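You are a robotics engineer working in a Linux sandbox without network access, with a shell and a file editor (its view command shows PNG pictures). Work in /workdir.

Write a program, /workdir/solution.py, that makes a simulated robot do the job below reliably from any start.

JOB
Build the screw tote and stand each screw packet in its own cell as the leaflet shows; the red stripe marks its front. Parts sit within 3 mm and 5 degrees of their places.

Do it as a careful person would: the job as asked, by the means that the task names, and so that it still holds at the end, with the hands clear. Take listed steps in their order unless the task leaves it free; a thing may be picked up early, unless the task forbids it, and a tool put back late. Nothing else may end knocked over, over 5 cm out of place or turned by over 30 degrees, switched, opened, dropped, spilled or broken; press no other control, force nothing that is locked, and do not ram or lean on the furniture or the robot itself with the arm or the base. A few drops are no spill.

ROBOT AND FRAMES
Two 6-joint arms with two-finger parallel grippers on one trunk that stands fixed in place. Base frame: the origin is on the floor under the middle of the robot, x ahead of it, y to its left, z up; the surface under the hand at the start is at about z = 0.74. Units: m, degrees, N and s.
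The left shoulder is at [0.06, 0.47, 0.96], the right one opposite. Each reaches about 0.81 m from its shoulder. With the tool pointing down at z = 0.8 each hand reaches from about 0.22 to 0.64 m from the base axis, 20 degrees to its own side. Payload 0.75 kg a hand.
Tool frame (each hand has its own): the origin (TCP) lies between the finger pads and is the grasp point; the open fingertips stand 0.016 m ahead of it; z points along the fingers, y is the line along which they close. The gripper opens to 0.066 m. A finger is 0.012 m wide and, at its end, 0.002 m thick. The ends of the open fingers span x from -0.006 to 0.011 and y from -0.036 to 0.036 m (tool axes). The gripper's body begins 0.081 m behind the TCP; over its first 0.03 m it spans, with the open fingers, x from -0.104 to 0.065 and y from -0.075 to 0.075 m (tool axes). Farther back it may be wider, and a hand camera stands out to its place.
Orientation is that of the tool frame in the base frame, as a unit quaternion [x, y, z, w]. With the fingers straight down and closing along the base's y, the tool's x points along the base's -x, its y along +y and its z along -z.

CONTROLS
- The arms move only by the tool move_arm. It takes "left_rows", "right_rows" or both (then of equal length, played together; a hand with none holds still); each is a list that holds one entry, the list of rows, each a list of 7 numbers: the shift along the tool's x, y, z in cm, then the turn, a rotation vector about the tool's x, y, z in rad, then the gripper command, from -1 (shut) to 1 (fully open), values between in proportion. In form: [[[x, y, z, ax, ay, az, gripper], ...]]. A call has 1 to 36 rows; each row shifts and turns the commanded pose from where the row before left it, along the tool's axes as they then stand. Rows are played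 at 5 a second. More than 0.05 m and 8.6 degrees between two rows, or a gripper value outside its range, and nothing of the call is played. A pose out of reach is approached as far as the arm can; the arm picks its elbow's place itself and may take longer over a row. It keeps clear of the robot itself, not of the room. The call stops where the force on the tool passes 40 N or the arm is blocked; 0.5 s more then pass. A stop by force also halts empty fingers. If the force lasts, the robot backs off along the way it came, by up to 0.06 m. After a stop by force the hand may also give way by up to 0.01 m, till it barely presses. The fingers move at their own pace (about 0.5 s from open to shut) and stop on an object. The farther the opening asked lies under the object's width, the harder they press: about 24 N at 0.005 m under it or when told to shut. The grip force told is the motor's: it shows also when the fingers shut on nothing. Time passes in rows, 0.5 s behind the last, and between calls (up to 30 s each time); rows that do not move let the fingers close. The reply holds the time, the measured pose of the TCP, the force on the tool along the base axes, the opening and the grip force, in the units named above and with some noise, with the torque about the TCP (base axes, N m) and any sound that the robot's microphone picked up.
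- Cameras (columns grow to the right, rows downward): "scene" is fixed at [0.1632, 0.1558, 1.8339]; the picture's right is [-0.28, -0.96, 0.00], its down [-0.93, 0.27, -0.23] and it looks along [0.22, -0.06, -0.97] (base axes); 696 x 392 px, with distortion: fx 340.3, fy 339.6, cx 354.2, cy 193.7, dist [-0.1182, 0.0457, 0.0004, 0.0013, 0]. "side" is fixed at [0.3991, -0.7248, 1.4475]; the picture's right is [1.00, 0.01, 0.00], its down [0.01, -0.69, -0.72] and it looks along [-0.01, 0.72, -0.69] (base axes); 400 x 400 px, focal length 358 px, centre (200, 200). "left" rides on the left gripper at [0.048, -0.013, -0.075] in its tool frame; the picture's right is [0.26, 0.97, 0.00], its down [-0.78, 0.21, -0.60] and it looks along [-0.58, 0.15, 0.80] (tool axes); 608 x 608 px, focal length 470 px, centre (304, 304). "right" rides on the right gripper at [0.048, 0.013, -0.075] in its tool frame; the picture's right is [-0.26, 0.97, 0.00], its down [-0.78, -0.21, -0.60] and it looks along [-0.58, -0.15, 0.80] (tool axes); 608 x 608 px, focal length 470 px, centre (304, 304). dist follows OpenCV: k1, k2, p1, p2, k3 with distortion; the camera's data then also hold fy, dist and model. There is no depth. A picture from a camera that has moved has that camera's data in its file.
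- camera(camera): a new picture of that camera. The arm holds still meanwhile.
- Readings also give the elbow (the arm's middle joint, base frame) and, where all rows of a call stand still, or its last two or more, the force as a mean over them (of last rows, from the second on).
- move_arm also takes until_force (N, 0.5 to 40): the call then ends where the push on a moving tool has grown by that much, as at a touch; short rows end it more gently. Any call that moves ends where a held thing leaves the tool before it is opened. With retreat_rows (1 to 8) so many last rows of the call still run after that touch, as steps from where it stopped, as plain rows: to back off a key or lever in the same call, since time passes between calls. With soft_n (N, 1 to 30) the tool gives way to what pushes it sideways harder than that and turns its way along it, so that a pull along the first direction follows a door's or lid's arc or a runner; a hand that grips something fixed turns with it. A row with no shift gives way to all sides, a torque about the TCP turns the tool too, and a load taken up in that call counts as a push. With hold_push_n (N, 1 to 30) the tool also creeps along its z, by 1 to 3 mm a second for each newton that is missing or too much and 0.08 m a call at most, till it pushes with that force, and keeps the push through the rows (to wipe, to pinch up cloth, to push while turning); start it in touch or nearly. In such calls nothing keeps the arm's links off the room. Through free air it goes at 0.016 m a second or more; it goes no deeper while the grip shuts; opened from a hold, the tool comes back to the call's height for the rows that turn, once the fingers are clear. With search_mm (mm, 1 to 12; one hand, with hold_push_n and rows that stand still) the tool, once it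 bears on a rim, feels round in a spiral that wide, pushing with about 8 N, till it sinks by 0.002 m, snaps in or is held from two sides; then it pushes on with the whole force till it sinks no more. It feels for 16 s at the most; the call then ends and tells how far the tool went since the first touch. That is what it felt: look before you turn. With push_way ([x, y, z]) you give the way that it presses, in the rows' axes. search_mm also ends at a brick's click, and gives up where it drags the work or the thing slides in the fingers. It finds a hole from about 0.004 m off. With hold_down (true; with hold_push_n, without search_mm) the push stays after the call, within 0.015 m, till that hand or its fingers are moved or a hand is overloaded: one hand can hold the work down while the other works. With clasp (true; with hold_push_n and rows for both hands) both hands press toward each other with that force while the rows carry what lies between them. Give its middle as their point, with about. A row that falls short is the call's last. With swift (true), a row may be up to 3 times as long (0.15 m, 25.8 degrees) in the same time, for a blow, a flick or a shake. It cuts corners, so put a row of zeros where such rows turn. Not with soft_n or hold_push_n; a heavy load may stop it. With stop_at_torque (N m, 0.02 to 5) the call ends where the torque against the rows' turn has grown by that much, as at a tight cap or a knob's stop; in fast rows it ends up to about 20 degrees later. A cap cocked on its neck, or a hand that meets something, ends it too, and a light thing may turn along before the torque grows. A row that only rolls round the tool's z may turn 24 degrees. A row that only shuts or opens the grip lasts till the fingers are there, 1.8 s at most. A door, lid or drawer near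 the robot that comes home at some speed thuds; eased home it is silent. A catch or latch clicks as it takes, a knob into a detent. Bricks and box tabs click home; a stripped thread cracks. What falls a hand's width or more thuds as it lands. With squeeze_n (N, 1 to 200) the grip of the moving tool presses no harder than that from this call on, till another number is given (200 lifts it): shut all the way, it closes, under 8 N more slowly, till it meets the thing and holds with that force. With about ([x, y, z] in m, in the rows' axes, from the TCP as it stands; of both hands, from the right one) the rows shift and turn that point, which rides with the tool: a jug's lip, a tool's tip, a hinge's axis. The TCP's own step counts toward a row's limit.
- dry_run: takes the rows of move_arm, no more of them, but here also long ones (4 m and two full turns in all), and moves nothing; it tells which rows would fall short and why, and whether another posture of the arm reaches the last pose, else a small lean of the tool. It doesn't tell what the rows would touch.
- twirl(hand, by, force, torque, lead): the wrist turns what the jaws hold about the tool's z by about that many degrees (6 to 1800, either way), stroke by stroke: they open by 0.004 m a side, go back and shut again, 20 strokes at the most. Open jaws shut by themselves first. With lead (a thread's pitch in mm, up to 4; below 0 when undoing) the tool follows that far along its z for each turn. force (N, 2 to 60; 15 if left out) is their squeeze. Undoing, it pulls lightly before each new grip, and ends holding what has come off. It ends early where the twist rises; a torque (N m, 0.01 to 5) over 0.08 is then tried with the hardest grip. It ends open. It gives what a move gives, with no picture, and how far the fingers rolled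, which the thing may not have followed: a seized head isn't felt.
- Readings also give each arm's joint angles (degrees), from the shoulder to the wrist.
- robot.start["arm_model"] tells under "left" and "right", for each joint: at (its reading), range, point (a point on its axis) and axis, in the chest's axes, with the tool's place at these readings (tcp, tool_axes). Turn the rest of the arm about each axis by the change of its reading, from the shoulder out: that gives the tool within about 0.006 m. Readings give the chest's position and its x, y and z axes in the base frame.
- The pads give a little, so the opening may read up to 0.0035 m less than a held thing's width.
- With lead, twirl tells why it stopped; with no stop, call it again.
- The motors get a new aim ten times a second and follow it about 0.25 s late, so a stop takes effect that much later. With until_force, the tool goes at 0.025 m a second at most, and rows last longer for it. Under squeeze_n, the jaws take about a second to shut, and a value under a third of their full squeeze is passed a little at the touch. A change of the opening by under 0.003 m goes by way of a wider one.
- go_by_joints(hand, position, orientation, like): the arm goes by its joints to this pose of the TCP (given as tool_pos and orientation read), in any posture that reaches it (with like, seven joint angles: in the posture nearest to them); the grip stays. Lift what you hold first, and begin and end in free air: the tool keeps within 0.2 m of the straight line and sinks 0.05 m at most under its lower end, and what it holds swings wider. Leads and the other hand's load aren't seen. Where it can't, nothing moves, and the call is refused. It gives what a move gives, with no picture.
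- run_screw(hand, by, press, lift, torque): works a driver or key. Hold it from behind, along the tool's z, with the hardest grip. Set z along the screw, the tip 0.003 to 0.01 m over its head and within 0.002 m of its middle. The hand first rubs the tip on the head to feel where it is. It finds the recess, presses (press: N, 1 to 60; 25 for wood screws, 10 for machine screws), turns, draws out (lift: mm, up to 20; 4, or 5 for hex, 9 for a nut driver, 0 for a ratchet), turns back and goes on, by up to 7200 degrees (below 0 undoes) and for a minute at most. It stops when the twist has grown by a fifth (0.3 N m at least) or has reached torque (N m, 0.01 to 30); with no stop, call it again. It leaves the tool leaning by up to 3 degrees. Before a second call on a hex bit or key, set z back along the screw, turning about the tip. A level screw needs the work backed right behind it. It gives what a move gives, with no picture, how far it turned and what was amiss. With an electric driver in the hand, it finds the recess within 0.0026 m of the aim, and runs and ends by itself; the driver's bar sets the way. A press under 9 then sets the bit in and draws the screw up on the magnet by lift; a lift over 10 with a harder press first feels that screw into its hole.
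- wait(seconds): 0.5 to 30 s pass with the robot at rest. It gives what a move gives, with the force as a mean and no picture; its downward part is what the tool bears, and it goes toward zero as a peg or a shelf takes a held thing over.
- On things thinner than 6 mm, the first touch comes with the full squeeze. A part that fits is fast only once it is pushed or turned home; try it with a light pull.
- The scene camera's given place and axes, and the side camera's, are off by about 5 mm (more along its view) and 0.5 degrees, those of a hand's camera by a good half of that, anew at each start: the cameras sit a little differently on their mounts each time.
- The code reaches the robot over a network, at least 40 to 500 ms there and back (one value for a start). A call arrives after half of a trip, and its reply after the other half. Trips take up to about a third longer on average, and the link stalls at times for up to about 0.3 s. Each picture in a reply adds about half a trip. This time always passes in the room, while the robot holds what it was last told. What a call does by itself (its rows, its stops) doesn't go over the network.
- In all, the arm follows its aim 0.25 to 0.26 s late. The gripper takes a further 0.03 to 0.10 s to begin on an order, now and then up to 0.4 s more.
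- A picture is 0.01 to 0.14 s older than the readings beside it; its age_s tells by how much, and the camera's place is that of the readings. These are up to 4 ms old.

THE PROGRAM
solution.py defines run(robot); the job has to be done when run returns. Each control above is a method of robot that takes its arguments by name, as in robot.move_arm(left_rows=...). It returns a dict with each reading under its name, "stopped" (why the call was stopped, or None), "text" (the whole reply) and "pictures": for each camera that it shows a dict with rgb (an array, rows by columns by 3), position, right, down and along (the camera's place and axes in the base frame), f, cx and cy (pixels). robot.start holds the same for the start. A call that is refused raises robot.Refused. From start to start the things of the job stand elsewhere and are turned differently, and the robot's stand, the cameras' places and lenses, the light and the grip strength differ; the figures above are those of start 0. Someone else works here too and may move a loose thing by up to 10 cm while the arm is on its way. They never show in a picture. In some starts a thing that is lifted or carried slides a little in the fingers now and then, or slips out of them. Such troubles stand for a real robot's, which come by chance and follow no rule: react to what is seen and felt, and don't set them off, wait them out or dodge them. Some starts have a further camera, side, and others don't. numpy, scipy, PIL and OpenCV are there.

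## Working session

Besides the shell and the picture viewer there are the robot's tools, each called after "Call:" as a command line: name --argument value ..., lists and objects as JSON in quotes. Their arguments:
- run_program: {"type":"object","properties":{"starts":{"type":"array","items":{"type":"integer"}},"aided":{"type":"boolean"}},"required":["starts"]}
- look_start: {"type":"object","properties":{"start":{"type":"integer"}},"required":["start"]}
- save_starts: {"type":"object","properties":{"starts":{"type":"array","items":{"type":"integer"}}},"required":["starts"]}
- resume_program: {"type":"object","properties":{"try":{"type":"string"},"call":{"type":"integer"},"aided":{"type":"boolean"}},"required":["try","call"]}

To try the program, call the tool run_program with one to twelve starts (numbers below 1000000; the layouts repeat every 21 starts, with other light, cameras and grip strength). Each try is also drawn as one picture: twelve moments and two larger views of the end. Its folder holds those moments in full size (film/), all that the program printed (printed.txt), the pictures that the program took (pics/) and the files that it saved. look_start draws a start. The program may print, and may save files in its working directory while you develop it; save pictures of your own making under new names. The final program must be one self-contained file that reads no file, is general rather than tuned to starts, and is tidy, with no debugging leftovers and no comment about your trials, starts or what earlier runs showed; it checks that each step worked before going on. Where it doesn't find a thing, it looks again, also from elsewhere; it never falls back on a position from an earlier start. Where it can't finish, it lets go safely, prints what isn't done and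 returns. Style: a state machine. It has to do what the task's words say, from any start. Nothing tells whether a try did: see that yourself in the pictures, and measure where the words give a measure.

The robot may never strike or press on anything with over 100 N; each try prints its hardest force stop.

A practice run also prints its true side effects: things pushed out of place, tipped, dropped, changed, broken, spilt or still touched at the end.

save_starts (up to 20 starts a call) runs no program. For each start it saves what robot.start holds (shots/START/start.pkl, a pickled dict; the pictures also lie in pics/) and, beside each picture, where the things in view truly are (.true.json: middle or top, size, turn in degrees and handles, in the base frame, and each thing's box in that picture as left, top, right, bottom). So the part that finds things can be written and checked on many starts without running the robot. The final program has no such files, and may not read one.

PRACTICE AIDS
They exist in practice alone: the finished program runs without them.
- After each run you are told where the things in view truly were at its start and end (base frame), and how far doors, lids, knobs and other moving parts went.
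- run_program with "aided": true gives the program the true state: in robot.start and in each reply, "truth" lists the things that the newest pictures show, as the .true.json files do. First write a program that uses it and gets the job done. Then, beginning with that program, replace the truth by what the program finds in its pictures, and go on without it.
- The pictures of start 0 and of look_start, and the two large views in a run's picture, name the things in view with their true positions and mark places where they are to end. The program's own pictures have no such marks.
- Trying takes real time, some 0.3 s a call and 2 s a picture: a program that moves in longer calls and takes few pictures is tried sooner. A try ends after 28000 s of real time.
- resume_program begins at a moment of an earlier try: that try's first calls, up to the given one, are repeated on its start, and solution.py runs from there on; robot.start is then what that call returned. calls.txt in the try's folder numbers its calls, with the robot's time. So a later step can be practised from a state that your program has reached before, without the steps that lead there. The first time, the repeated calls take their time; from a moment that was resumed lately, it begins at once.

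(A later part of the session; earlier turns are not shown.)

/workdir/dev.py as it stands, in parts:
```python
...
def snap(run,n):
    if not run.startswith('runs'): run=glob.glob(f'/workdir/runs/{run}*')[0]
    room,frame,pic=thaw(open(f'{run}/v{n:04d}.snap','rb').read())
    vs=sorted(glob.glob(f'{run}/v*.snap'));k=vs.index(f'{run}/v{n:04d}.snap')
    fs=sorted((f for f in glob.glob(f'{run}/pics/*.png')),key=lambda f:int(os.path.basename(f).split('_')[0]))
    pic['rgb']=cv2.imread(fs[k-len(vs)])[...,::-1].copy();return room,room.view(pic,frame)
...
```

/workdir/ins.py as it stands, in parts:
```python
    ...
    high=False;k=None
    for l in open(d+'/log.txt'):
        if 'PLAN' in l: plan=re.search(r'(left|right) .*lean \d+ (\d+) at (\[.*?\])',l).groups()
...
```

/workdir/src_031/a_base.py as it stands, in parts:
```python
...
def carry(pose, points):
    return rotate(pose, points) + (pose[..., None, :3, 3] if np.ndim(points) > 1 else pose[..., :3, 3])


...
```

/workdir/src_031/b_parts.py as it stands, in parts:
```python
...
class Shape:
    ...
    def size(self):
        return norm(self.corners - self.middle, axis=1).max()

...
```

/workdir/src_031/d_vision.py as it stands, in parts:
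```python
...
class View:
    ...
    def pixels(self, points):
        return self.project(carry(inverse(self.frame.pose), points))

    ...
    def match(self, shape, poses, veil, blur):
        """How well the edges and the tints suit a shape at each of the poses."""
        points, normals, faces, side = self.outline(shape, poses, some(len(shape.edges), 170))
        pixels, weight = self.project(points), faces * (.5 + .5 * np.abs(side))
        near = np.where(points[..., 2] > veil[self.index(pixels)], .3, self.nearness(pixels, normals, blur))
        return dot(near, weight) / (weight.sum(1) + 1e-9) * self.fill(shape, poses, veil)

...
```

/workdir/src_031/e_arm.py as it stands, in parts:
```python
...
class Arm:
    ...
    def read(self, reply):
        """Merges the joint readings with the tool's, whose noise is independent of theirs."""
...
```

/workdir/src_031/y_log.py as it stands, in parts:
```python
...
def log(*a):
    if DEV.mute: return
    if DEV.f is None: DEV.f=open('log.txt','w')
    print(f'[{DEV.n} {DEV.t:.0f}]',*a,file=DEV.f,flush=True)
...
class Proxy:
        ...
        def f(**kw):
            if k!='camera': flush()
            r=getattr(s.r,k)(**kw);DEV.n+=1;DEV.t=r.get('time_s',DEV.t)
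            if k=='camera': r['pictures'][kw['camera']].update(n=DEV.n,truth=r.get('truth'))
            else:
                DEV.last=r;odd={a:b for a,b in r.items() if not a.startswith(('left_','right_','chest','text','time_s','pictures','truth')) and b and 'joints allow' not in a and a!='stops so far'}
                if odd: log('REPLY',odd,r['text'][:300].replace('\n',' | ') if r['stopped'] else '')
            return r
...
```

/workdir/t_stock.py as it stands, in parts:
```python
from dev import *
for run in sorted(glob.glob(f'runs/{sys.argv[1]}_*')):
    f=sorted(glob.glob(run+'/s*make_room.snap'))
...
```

```bash
cd /workdir && export OMP_NUM_THREADS=1 OPENBLAS_NUM_THREADS=1; python3 ins.py none 031 | tail -8; W=230 ./lg 031_start200033 862 890 'move|ERR|REPLY|STATE|PLAN' | cut -c1-230; cat > ends.py <<'E'
from dev import *
import re
tiles=[]
for d in sorted(glob.glob(f'runs/{sys.argv[1]}_*')):
    L=open(d+'/log.txt').read().splitlines()
    n=int(re.match(r'\[(\d+)',[l for l in L if 'STATE take_stock' in l][0])[1])
    room,v=snap(d,n);sh,po=room.leaflet
    def warp(v,pts,size):
        M=cv2.getPerspectiveTransform(v.pixels(pts).astype(np.float32),np.float32([[0,0],[size[0],0],[size[0],size[1]],[0,size[1]]]))
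        return cv2.warpPerspective(v.raw.astype(np.uint8)[...,::-1],M,size)
    a=warp(v,carry(po,np.array([[0,.04,.12],[.2,.04,.12],[.2,0,0],[0,0,0]])),(250,170))
    n=int(re.match(r'\[(\d+)',[l for l in L if 'AUDIT' in l][-1])[1])
    ns=[int(f[-9:-5]) for f in sorted(glob.glob(d+'/v*.snap')) if int(f[-9:-5])<=n][-3]
    room,v=snap(d,ns);b=warp(v,carry(room.floor.pose,np.array([[-.15,.11,.04],[.15,.11,.04],[.15,-.11,.04],[-.15,-.11,.04]])),(250,170))
    t=np.hstack([a,b]);cv2.putText(t,d[-6:],(3,15),0,.5,(255,0,0),2);tiles.append(t)
cv2.imwrite('v/m.png',np.vstack([np.hstack(tiles[i:i+3]) for i in range(0,12,3)]))
E
python3 ends.py 031
```

```text
post {1: 43, 2: 3, 3: 2} rate 0.89
divider {1: 24} rate 1.00
long wall {1: 19, 2: 5} rate 0.86
short wall {1: 22, 2: 2} rate 0.92
handle {0: 1, 1: 12} rate 1.00
rail {1: 22, 2: 2} rate 0.96
packet {0: 8, 1: 69, 2: 1, 3: 2} rate 0.92
[864 1712] move right rows1 to [704.9 -276.8 843.1] err [-0.4 1.1 0.3] dq [0.11 -0.09 0.15 -0.17 -0.09 0.27] w 0.0626
[865 1714] move right rows5 to [723.5 -282.2 823.3] err [-1 0.8 0.3] dq [0.15 -0.09 0.1 -0.15 0.24 0.17] w 0.0626
[866 1716] move right rows4 to [740.2 -287.1 809.2] err [0.7 -0.2 1.7] dq [-0.05 -0.13 0.02 -0.05 -0.11 0.18] w 0.0626
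[867 1718] move right rows1 to [740.5 -285.7 811.4] err [0.9 1.2 4 ] dq [0.08 -0.16 -0.34 0.06 0.19 -0.4 ] w 0.0626
[868 1719] move right rows1 to [740.4 -285.8 808.2] err [0.9 1.1 0.7] dq [-0.01 0.16 -0.47 0.44 0 -0.31] w 0.0626
[869 1720] move right rows1 to [739.4 -287.7 805.1] err [-0.1 -0.8 -2.4] dq [0.01 0.16 0.22 -0.64 -0.21 0.91] w 0.0626
[870 1722] move right rows1 to [739.7 -286.1 808.8] err [0.2 0.8 1.4] dq [-0 -0.11 -0.07 0.35 -0.02 -0.31] w 0.0626
[871 1724] STATE set_down purple packet
[872 1726] move right rows5 to [737.9 -287.3 826.1] err [-1.9 -1 -8 ] dq [0.01 0.55 0.19 -0.08 0.09 0.36] w 0.0517
[873 1728] REPLY {'stopped': 'stopped in row 6 (right hand): the force on the tool passed its limit at 40 N (the readings are from after the stop); the commanded pose is now the measured one', 'stopped in row 6 (right hand)': 'the
[873 1728] STATE recover purple packet
[873 1728] STATE set_down purple packet
[875 1733] move right rows5 to [718.5 -287.9 843.9] err [-0.6 0.7 -2.9] dq [0 0.16 0.13 0.27 -0.22 -0.09] w 0.0517
[876 1739] move left rows27 to [273 549.7 1000.2] err [3 -0.4 -0.3] dq [-0.65 0.55 -0.34 0.27 -0.19 -0.8 ] w 0.0556
[877 1743] move right rows14 to [439 -199.1 831.1] err [-0.8 -0.2 -3.1] dq [0.08 0.2 0.29 -0.01 -0.32 -0.12] w 0.0517
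[880 1747] move right rows4 to [440.3 -199.1 813.6] err [0.4 0.8 -0.4] dq [0.01 -0.01 -0.01 0.07 -0.26 -0.02] w 0.0517
[881 1749] move right rows4 to [439.3 -198.6 809.4] err [-0.6 1.3 1.3] dq [0.19 -0.19 0.07 -0.05 -0.02 0.29] w 0.0517
[883 1754] move right rows9 to [439.1 -166.5 849.5] err [0.5 0.6 1.1] dq [-0.02 -0.01 -0.28 0.06 0.09 0.11] w 0.0626
[883 1754] STATE take_stock purple packet
[883 1754] STATE choose purple packet
[884 1754] PLAN purple packet right from [440 -219 773.] to [387 -63 758.] lean 0 0 at [0 -10 62.] w 0.052000000000000005 final True [] 0.4s
[884 1754] STATE pick purple packet
[885 1758] move right rows8 to [439.9 -226.2 867.7] err [0.3 -0.6 2.2] dq [0.02 -0.41 0.21 -0.25 -0.13 -0.01] w 0.0626
```

View /workdir/v/m.png

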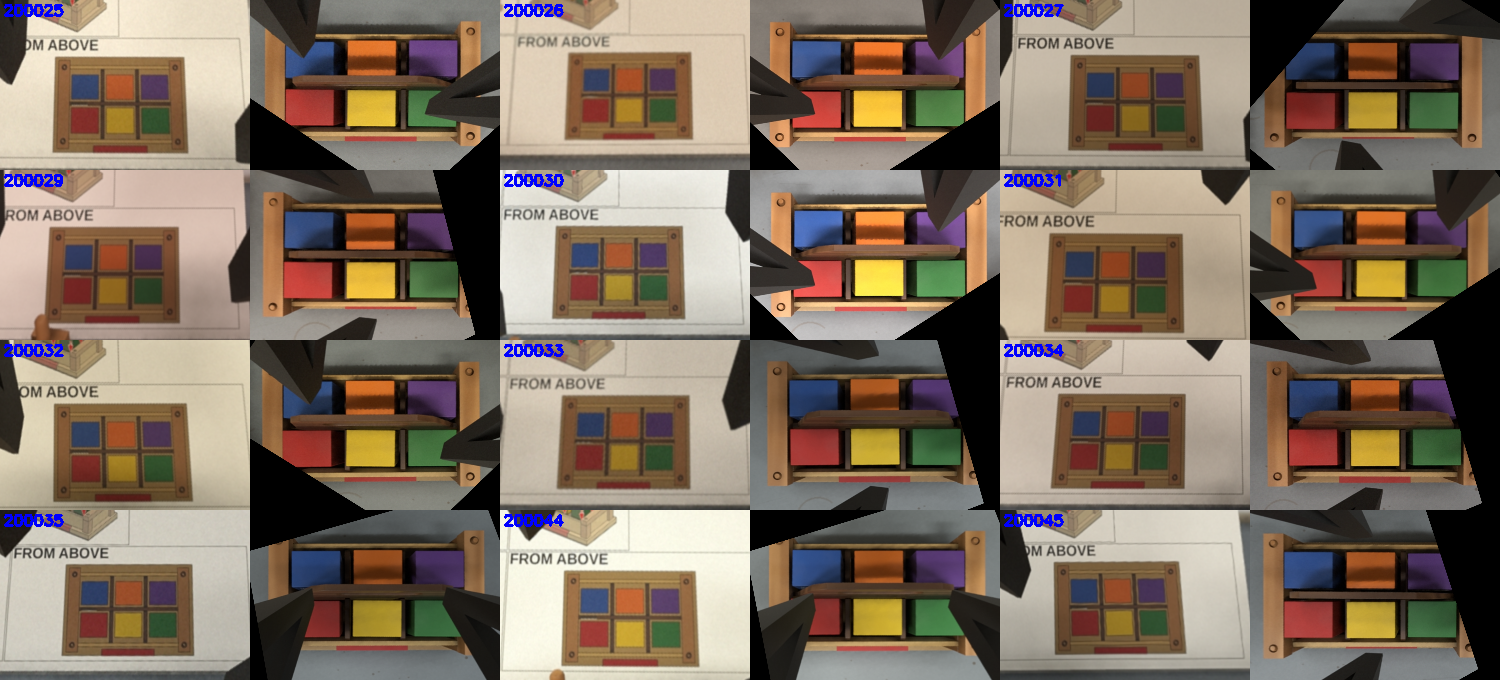

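```bash
cd /workdir && ls && cat build.py && wc -l src/*.py && cat x1.py
```

```text
build.py
cal1.pkl
cal1.py
cal2.py
cal3.py
dev.py
dims.py
e30.py
e31.py
ed.py
ends.py
explib.py
fr1.pkl
fr1.py
fr2.py
fr3.py
geo1.py
geo2.py
ins.py
lg
mont.py
ortho.py
ph.py
pics
plot.py
pu.py
runs
shots
smoke.py
solution.py
src
src_025
src_026
src_027
src_029
src_030
src_031
st.py
start0
t.py
t1.py
t2.py
t_dims.py
t_dry.py
t_fall.py
t_leaf.py
t_loc3.py
t_loc4.py
t_lowq.py
t_scene.py
t_stock.py
t_surv.py
t_track.py
tr.py
v
vis0.py
x1.py
x2.py
"""build.py final | build.py [-r snapfile] [-x extra.py] [-s 'stop expr of (j,n)']"""
import sys,glob,base64
a=sys.argv[1:];s='\n\n'.join(open(f).read() for f in sorted(glob.glob('src/[a-w]_*.py')))
if a!=['final']:
    s+='\n\n'+open('src/x_draw.py').read()+open('src/y_log.py').read();o=dict(zip(a[::2],a[1::2]))
    if '-x' in o: s+=open(o['-x']).read()
    if '-s' in o: s+=f"DEV.stop=lambda j,n:{o['-s']}\n"
    if '-r' in o: s+=f"DEV.resume={base64.b64encode(open(o['-r'],'rb').read())!r}\n"
compile(s,'solution.py','exec');open('solution.py','w').write(s)
   122 src/a_base.py
   228 src/b_parts.py
   156 src/c_belief.py
   321 src/d_vision.py
   267 src/e_arm.py
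   388 src/f_room.py
   377 src/g_plan.py
   524 src/h_skills.py
   446 src/i_job.py
    31 src/x_draw.py
    85 src/y_log.py
  2945 total
ODDS=dict(post=.5,rail=.5,packet=.35,holder=.15);DROPPED=collections.Counter()
def _rng():
    if not hasattr(DEV,'rng'): DEV.rng=np.random.default_rng(int(abs(sum(DEV.robot.start['left_tool_pos'])*1e4+DEV.robot.start['right_tool_pos'][0]*1e8)))
    return DEV.rng
@wrap(Arm,'follow')
def _(old,s,path,*a,**k):
    th=s.held
    if 'truth' in DEV.robot.start and th and th.shape is not FLOOR and len(path)>7 and _tb.extract_stack()[-3].name=='reach' and not DEV.job.move.onward and not DEV.job.setbacks>1:
        if _rng().random()<ODDS.get(th.shape.kind,.55)*.15**DROPPED[th]:
            low=carry(s.tool_at(np.array(path))@th.local,th.shape.corners)[...,2].min(1)[:30]-TABLE_Z
            ok=np.flatnonzero(low<(.075 if _rng().random()<.75 else .11))
            if len(ok):
                i=int(_rng().choice(ok));DROPPED[th]+=1;r=DEV.robot
                class R:
                    Refused=r.Refused;go_by_joints=r.go_by_joints
                    def move_arm(**kw):
                        (key,(rows,)),=kw.items();g=min(2*(s.width+.006)/OPEN-1,1)
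                        rows=rows[:i+1]+[x[:6]+[g] for x in rows[i+1:i+3]]+[[0]*6+[g]]+[[0]*6+[-1]]*2
                        return dict(r.move_arm(**{key:[rows]}),stopped='injected')
                log('  DROP',th.name,i,len(path),round(low[i]/MM));s.robot=R
                try: old(s,path,*a,**k)
                finally: s.robot=r
    return old(s,path,*a,**k)
@wrap(Hands,'push')
def _(old,s,th,c,way,w):
    log('  PUSH',th.name,way/MM);return old(s,th,c,way,w)
DEV.stop=lambda j,n:'truth' in DEV.robot.start and j.abandoned
DEV.limit=3500
```

```bash
cd /workdir; cat smoke.py; cat tr.py; cat ends.py
```

```text
"""runs solution.py against a stub robot for a few calls"""
import sys,os,pickle,types,copy
os.makedirs('/tmp/smoke',exist_ok=True);st=pickle.load(open('/workdir/shots/0/start.pkl','rb'));os.chdir('/tmp/smoke')
class R:
    start=st;n=0
    class Refused(Exception): pass
    def __getattr__(s,k):
        def f(**kw):
            R.n+=1
            if R.n>8: raise KeyboardInterrupt
            return dict(copy.deepcopy(st),stopped=None,text='')
        return f
S=types.ModuleType('solution');sys.modules['solution']=S;exec(compile(open('/workdir/solution.py').read(),'/workdir/solution.py','exec'),S.__dict__)
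try: S.run(R())
except KeyboardInterrupt: pass
print('smoke ok',R.n)
"""truth rows copied from the reply: floor x y yaw | rails | packets"""
import numpy as np,sys
np.set_printoptions(precision=1,suppress=True)
for l in sys.stdin:
    n,*v=l.split();v=np.array(v,float);f=v[:2];a,b=v[2:4],v[4:6];u=(a-b)/np.linalg.norm(a-b);w=np.array([u[1],-u[0]]);o=[]
    f=(f+(a+b)/2)/2
    for p in v[6:].reshape(-1,2):
        x,y=(p-f)@u,(p-f)@w;o.append(np.hypot(x-66.5*round(x/66.5),abs(y)-28))
    print(n,np.array(o))
from dev import *
import re
tiles=[]
for d in sorted(glob.glob(f'runs/{sys.argv[1]}_*')):
    L=open(d+'/log.txt').read().splitlines()
    n=int(re.match(r'\[(\d+)',[l for l in L if 'STATE take_stock' in l][0])[1])
    room,v=snap(d,n);sh,po=room.leaflet
    def warp(v,pts,size):
        M=cv2.getPerspectiveTransform(v.pixels(pts).astype(np.float32),np.float32([[0,0],[size[0],0],[size[0],size[1]],[0,size[1]]]))
        return cv2.warpPerspective(v.raw.astype(np.uint8)[...,::-1],M,size)
    a=warp(v,carry(po,np.array([[0,.04,.12],[.2,.04,.12],[.2,0,0],[0,0,0]])),(250,170))
    n=int(re.match(r'\[(\d+)',[l for l in L if 'AUDIT' in l][-1])[1])
    ns=[int(f[-9:-5]) for f in sorted(glob.glob(d+'/v*.snap')) if int(f[-9:-5])<=n][-3]
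    room,v=snap(d,ns);b=warp(v,carry(room.floor.pose,np.array([[-.15,.11,.04],[.15,.11,.04],[.15,-.11,.04],[-.15,-.11,.04]])),(250,170))
    t=np.hstack([a,b]);cv2.putText(t,d[-6:],(3,15),0,.5,(255,0,0),2);tiles.append(t)
cv2.imwrite('v/m.png',np.vstack([np.hstack(tiles[i:i+3]) for i in range(0,12,3)]))
```

```bash
cd /workdir && export OMP_NUM_THREADS=1 OPENBLAS_NUM_THREADS=1 && diff -r src src_031 && echo same && python3 build.py final && python3 smoke.py && wc solution.py && awk 'length>120' solution.py | wc -l && python3 -m pyflakes solution.py 2>&1 | head; cat src/a_base.py src/b_parts.py
```

```text
same
smoke ok 9
  2845  16799 146907 solution.py
0
python3.13: No module named pyflakes
"""Builds the screw tote and stands each screw packet in the cell that the leaflet gives it.

One Kalman filter holds the poses of all things together with the errors of both arms and all
cameras, and is fed by fitting the known edges of the parts to the pictures. Grasps, views and
paths are planned against that model. A state machine (class Job) runs the work.
"""
import collections
import contextlib
import functools
import itertools
import math

import cv2
import numpy as np
from scipy.spatial.distance import cdist
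from scipy.spatial.transform import Rotation

MM, DEG = 1e-3, math.pi / 180
TABLE_Z = 0.74
X, Y, Z = np.eye(3)
IDENTITY = np.eye(4)
RANDOM = np.random.default_rng(0)
norm = np.linalg.norm


class Trouble(Exception):
    """A step did not work."""


class Missing(Trouble):
    """A thing is not where it was believed to be."""


class Ungraspable(Trouble):
    """A loose thing lies so that the fingers cannot get at it."""


# ---------------------------------------------------------------------------------------------
# Poses: 4 x 4 matrices, or arrays of them
# ---------------------------------------------------------------------------------------------

def unit(v):
    return v / (norm(v, axis=-1, keepdims=True) + 1e-12)


def dot(a, b):
    return np.einsum('...i,...i->...', a, b)


def shift(v):
    v = np.asarray(v, float)
    pose = np.broadcast_to(IDENTITY, v.shape[:-1] + (4, 4)).copy()
    pose[..., :3, 3] = v
    return pose


def turn(rotation_vector):
    v = np.array(rotation_vector, float)
    pose = shift(0 * v)
    pose[..., :3, :3] = Rotation.from_rotvec(v.reshape(-1, 3)).as_matrix().reshape(v.shape + (3,))
    return pose


def about(axis, angle):
    """The turn about the x (0), y (1) or z (2) axis."""
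    pose = np.broadcast_to(IDENTITY, np.shape(angle) + (4, 4)).copy()
    i, j = (axis + 1) % 3, (axis + 2) % 3
    pose[..., i, i] = pose[..., j, j] = np.cos(angle)
    pose[..., j, i] = np.sin(angle)
    pose[..., i, j] = -pose[..., j, i]
    return pose


def motion(six):
    """The pose made of a shift and a rotation vector."""
    pose = turn(six[..., 3:])
    pose[..., :3, 3] = six[..., :3]
    return pose


def inverse(pose):
    return np.linalg.inv(pose)


def offset(start, end):
    """The shift and rotation vector, in the axes of start, that lead to end."""
    step = inverse(start) @ end
    return np.concatenate([step[..., :3, 3], Rotation.from_matrix(step[..., :3, :3]).as_rotvec()], -1)


def rotate(pose, vectors):
    return vectors @ np.swapaxes(pose[..., :3, :3], -1, -2)


def carry(pose, points):
    return rotate(pose, points) + (pose[..., None, :3, 3] if np.ndim(points) > 1 else pose[..., :3, 3])


def adjoint(pose):
    """Maps a small motion in the axes of pose to the same motion in the outer axes."""
    out = np.zeros((6, 6))
    x, y, z = pose[:3, 3]
    out[:3, :3] = out[3:, 3:] = pose[:3, :3]
    out[:3, 3:] = np.array([[0, -z, y], [z, 0, -x], [-y, x, 0]]) @ pose[:3, :3]
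    return out


def raised(pose, height):
    return shift(np.multiply.outer(height, Z)) @ pose


def heading(pose):
    return math.atan2(pose[1, 0], pose[0, 0])


def spread(millimetres, degrees):
    """Six standard deviations of a pose."""
    return np.r_[np.broadcast_to(millimetres, 3) * MM, np.broadcast_to(degrees, 3) * DEG]


def grid(*axes):
    return np.array(list(itertools.product(*axes)), float)
# ---------------------------------------------------------------------------------------------
# The kit: shapes (given in mm) and their places on the tote's floor
# ---------------------------------------------------------------------------------------------

# Lowest hue, highest hue and least saturation of each material.
TINTS = {'red': (-14, 13, .45), 'orange': (15, 33, .6), 'yellow': (41, 68, .5), 'green': (95, 160, .28),
         'blue': (205, 238, .33), 'purple': (248, 300, .28), 'pine': (31, 62, .25), 'brown': (15, 34, .27),
         'wood': (15, 55, .27)}
COLOURS = tuple(TINTS)[:6]
HALF_TURN = about(2, math.pi)


def rectangle(half_x, half_y, x=0, y=0):
    return [(x - half_x, y - half_y), (x + half_x, y - half_y), (x + half_x, y + half_y), (x - half_x, y + half_y)]


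def circle(radius, x=0, y=0):
    return [(x + radius * math.cos(a), y + radius * math.sin(a)) for a in np.arange(10) * 36 * DEG]


def mirrored(right_half):
    return list(right_half) + [(-x, y) for x, y in reversed(right_half)]


class Shape:
    """Edges to fit, tinted points to recognise, boxes to keep clear of and spots to pinch."""

    def __init__(self, kind, tint, symmetries=(), lying=(), step=5):
        self.kind, self.tint, self.step = kind, tint, step
        self.loose = kind == 'packet'       # it has play in its place
        self.name = f'{tint} packet' if self.loose else kind
        self.turns = [IDENTITY, *symmetries]
        self.attitudes = [IDENTITY] + [about(axis, math.pi / 2) for axis in lying]
        self.facings = [IDENTITY]           # the ways round that differ only in small marks
        self.edges = np.zeros((0, 4, 3))    # point, tangent and the normals of the two faces
        self.radius = np.zeros(0)           # of the outline of a round peg
        self.segment = np.zeros(0, int)
        self.boxes = np.zeros((0, 2, 3))    # middle and half size
        self.paint = np.zeros((0, 3))
        self.paint_tint = np.zeros(0, int)
        self.pinches = []

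    def edge(self, a, b, normal_a, normal_b, radius=0):
        a, b = np.array(a, float), np.array(b, float)
        length = norm(b - a)
        count = max(round(length / self.step), min(3, round(length / 2.5)), 1)
        rows = [[(a + (b - a) * (i + .7) / (count + .4)) * MM, unit(b - a), normal_a, normal_b] for i in range(count)]
        self.edges = np.concatenate([self.edges, rows])
        self.radius = np.r_[self.radius, [radius * MM] * count]
        self.segment = np.r_[self.segment, [self.segment.max(initial=-1) + 1] * count]

    def prism(self, outline, low, high, axes=(X, Y, Z), caps=(-1, 1), sides=True):
        """The edges of an outline (anticlockwise; a hole's clockwise) drawn out along the third axis."""
        corners, up = np.array(outline, float) @ np.array(axes[:2]), axes[2]
        for a, b, c in zip(corners, np.roll(corners, -1, 0), np.roll(corners, -2, 0)):
            out, next_out = np.cross(unit(b - a), up), np.cross(unit(c - b), up)
            for cap in caps:
                level = up * (high if cap > 0 else low)
                self.edge(a + level, b + level, cap * up, out)
            if sides and np.cross(out, next_out) @ up > .9:
                self.edge(b + up * low, b + up * high, out, next_out)
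        return self

    def hole(self, outline, low, high, caps=(1,), axes=(X, Y, Z)):
        return self.prism(outline[::-1], low, high, axes, caps, sides=False)

    def tinted(self, points, tint):
        self.paint = np.concatenate([self.paint, points * MM])
        self.paint_tint = np.r_[self.paint_tint, [list(TINTS).index(tint)] * len(points)]
        return self

    def box(self, half_x, half_y, low, high, y=0, painted=True):
        middle, half = np.array([0, y, (low + high) / 2]), np.array([half_x, half_y, (high - low) / 2])
        self.boxes = np.concatenate([self.boxes, [[middle * MM, half * MM]]])
        counts = np.round(np.sqrt(half / 1.8)).astype(int)
        points = middle + half * grid(*[(2 * np.arange(n) + 1) / n - 1 for n in counts])
        return self.tinted(points, self.tint) if painted else self

    def block(self, half_x, half_y, low, high, caps=(-1, 1)):
        return self.prism(rectangle(half_x, half_y), low, high, caps=caps).box(half_x, half_y, low, high)

    def pinch(self, points, closing, width, cost=0.0, face=None):
        """Spots for the fingers. On a face, given by its normal, they reach in with their very tips only."""
        self.pinches += [(np.array(p) * MM, closing, width * MM, cost, face) for p in points]
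        return self

    def add(self, other, pose, hidden):
        """Takes in another shape, less the points that are hidden."""
        edges, boxes = rotate(pose, other.edges), np.abs(rotate(pose, other.boxes))
        edges[:, 0], boxes[:, 0] = carry(pose, other.edges[:, 0]), carry(pose, other.boxes[:, 0])
        paint = carry(pose, other.paint)
        edge_shown, paint_shown = ~hidden(edges[:, 0]), ~hidden(paint) & (other.paint[:, 2] >= other.middle[2])
        self.edges = np.concatenate([self.edges, edges[edge_shown]])
        self.radius = np.r_[self.radius, other.radius[edge_shown]]
        self.boxes = np.concatenate([self.boxes, boxes])
        self.paint = np.concatenate([self.paint, paint[paint_shown]])
        self.paint_tint = np.r_[self.paint_tint, other.paint_tint[paint_shown]]

    def corners(self):
        return (self.boxes[:, :1] + self.boxes[:, 1:] * grid(*[(-1, 1)] * 3)).reshape(-1, 3)

    def middle(self):
        return (self.corners.min(0) + self.corners.max(0)) / 2

    def size(self):
        return norm(self.corners - self.middle, axis=1).max()

    def symmetries(self):
        return shift(self.middle) @ np.array(self.turns) @ shift(-self.middle)

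    def nearest(self, pose, other):
        """Of the poses that look like this one, that which is turned least against the other."""
        return max(pose @ self.symmetries, key=lambda twin: np.sum(twin[:3, :3] * other[:3, :3]))

    def shaken(self, poses, sizes):
        """The poses after random shifts and turns in the room's axes; the sizes tell how far each moves the shape."""
        steps = RANDOM.normal(size=(len(poses), 6)) * sizes
        arm, middle = rotate(poses, self.corners - self.middle), carry(poses, self.middle)
        steps[:, 3:] /= np.sqrt((dot(arm, arm)[..., None] - arm ** 2).max(1))
        return shift(middle) @ motion(steps) @ shift(-middle) @ poses

    def resting(self, attitude, spot, level=TABLE_Z):
        """The pose with this attitude whose middle is over the spot and whose foot is on the level."""
        height = level - rotate(attitude, self.corners - self.middle)[..., 2].min(-1)
        return shift(spot * [1, 1, 0] + np.multiply.outer(height, Z)) @ attitude @ shift(-self.middle)


POST_X, POST_Y, SLOT_X, CELL_X, CELL_Y = 107, 62, 33, 66.5, 28
TENON, POST_TOP, PEG_TOP, SLOT_DEPTH, RACK_FOOT, RACK_PITCH = 13.7, 44.3, 63.3, 10, 8, 40
HOLDER_HOLES, HOLDER_HEIGHT = (-82.5, -27.5, 27.5, 82.5), 20
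UPRIGHT = (X, Z, -Y)
ANY_WAY_UP = [about(axis, math.pi) for axis in range(3)]


def floor_shape():
    shape = Shape('floor', 'pine', step=7).prism(rectangle(125, 80), -14, 0, caps=(1,)).box(125, 80, -18, 0)
    for x, y in grid((-POST_X, POST_X), (-POST_Y, POST_Y)):
        shape.hole(rectangle(7.3, 7.3, x, y), 0, 0).pinch([(x, math.copysign(74.65, y), -1.5)], Y, 10.7, 12)
    for x in (-SLOT_X, SLOT_X):
        shape.hole(rectangle(3.3, 58.5, x), 0, 0)
    for a, b in itertools.pairwise([(-50, -80, 0), (-50, -68.5, 0), (50, -68.5, 0), (50, -80, 0)]):
        shape.edge(a, b, Z, Z)
    for y in (0, 20, 38):
        shape.pinch({(0, -y, -1.5), (0, y, -1.5)}, X, 2 * SLOT_X - 6.6, y / 200)
    return shape.tinted(grid(range(-35, 36, 10), (-77, -75, -73), [0]), 'red')


def post_shape():
    """The grooves face +x and +y."""
    gap, root = 3.5, 6
    body = [(-11, -11), (11, -11), (11, -gap), (root, -gap), (root, gap), (11, gap),
            (11, 11), (gap, 11), (gap, root), (-gap, root), (-gap, 11), (-11, 11)]
    shape = Shape('post', 'brown', lying=[0], step=4).prism(body, 0, POST_TOP).box(11, 11, 0, POST_TOP)
    shape.facings = about(2, np.arange(4) * math.pi / 2)
    shape.block(7, 7, -TENON, 0, caps=(-1,)).box(2.8, 2.8, POST_TOP, PEG_TOP)
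    for radius in (-4, 4):
        shape.edge((0, 0, POST_TOP), (0, 0, PEG_TOP - 2), 0 * Z, 0 * Z, radius)
    for closing in (X, Y):
        shape.pinch([(0, 0, 30)], closing, 22).pinch([(0, 0, 38), (0, 0, 8)], closing, 22, .6)
    for angle in np.arange(0, 180, 22.5) * DEG:
        shape.pinch([(0, 0, POST_TOP + 8)], rotate(about(2, angle), X), 8, 3)
    return shape


def board_shape(kind, tint, half, height, top=(), symmetries=ANY_WAY_UP):
    outline = mirrored([(half - 3, 0), (half, 3), (half, height - 3), (half - 3, height), *top])
    shape = Shape(kind, tint, symmetries, [0]).prism(outline, -3, 3, UPRIGHT, sides=False).box(half, 3, 0, height)
    for x in np.arange(13 if top else 0, half - 8, 15):
        shape.pinch({(side * x, 0, z) for side in (-1, 1) for z in (13, height - 13)}, Y, 6, (x / 45) ** 2)
    for x, side in grid(np.arange(-90, 91, 15), (-1, 1)):
        if 10 * bool(top) <= abs(x) < half - 8:
            shape.pinch([(x, 3 * side, height / 2)], Z, height, 1 + (x / 45) ** 2, side * Y)
    return shape


def handle_shape():
    outline = mirrored([(27.3, 0), (29.3, 2), (29.3, 21.7), (36.7, 21.7), (36.7, 2), (38.7, 0), (103, 0), (103, 43),
                        (92.6, 43), (62.7, 105.5), (48.7, 115.4)])
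    shape = Shape('handle', 'brown', [HALF_TURN], [0]).prism(outline, -3, 3, UPRIGHT, sides=False)
    for y, (z, normal) in itertools.product((-3, 3), ((72.5, Z), (97.6, -Z))):
        shape.edge((-28, y, z), (28, y, z), Y * y / 3, normal)
    shape.box(103, 3, 0, 44).box(85, 3, 44, 73).box(70, 3, 73, 98, painted=False).box(58, 3, 98, 115.4)
    shape.pinch([(0, 0, 104)], Y, 6).pinch([(-30, 0, 104), (30, 0, 104)], Y, 6, .6)
    for x, side in grid((-20, 0, 20), (-1, 1)):
        shape.pinch([(x, 3 * side, 106.5)], Z, 17.8, 1, side * Y)
    rim = (10, 14), (56, 88), (70, 58), (88, 25)
    return shape.pinch([(side * x, 0, z) for side in (-1, 1) for x, z in rim], Y, 6, 2)


def rail_shape():
    shape = Shape('rail', 'brown', ANY_WAY_UP, [0]).block(74, 11, 0, 16)
    for x in (-POST_Y, POST_Y):
        shape.hole(circle(4.8, x), 0, 16, caps=(-1, 1))
    for x in (0, -20, 20, -45, 45):
        shape.pinch([(x, 0, 8)], Y, 22, (x / 35) ** 2).pinch([(x, 0, 8)], Z, 16, (x / 35) ** 2)
    return shape.pinch([(0, 0, 4), (0, 0, 12)], Y, 22, 1)


def packet_shape(colour):
    shape = Shape('packet', colour, [HALF_TURN], [0, 1]).block(26, 21, 0, 66)
    shape.facings = [IDENTITY, raised(about(1, math.pi), .066)]
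    for z, cost, face in ((54, 1, None), (60.5, .3, None), (62.5, 1, None), (66, 8, Z)):
        shape.pinch([(0, y, z) for y in (-10, 10)], X, 52, cost, face)
    for z in (14, 33, 52):
        shape.pinch([(0, 0, z)], X, 52).pinch([(0, 0, z)], Y, 42)
    return shape


def holder_shape():
    shape = Shape('holder', 'pine', [HALF_TURN], [0], step=7).block(105, 20, 0, HOLDER_HEIGHT)
    for x in HOLDER_HOLES:
        shape.hole(rectangle(8, 8, x), 0, HOLDER_HEIGHT)
    return shape.pinch([(0, 0, 10)], Y, 40).pinch([(-40, 0, 10), (40, 0, 10)], Y, 40, 1)


FLOOR, POST, HANDLE, RAIL, HOLDER = floor_shape(), post_shape(), handle_shape(), rail_shape(), holder_shape()
LONG_WALL, SHORT_WALL = board_shape('long wall', 'pine', 100.5, 44), board_shape('short wall', 'pine', 55.5, 44)
DIVIDER = board_shape('divider', 'brown', 58, 52.4, [(5.7, 52.4), (3.7, 50.4), (3.7, 30.6)], [HALF_TURN])
BOARDS = (LONG_WALL, SHORT_WALL, DIVIDER, HANDLE)
PACKETS = {colour: packet_shape(colour) for colour in COLOURS}
RACK = Shape('rack', 'wood').box(50, 136, 0, 23)
HOLDER_SLOTS = [(POST, pose) for pose in shift(grid(HOLDER_HOLES, [0], [HOLDER_HEIGHT]) * MM)]
RACK_SLOTS = [(shape, shift(np.array([0, (i - 3) * RACK_PITCH, RACK_FOOT]) * MM)) for i, shape in
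              enumerate([LONG_WALL, LONG_WALL, SHORT_WALL, SHORT_WALL, DIVIDER, DIVIDER, HANDLE])]
```

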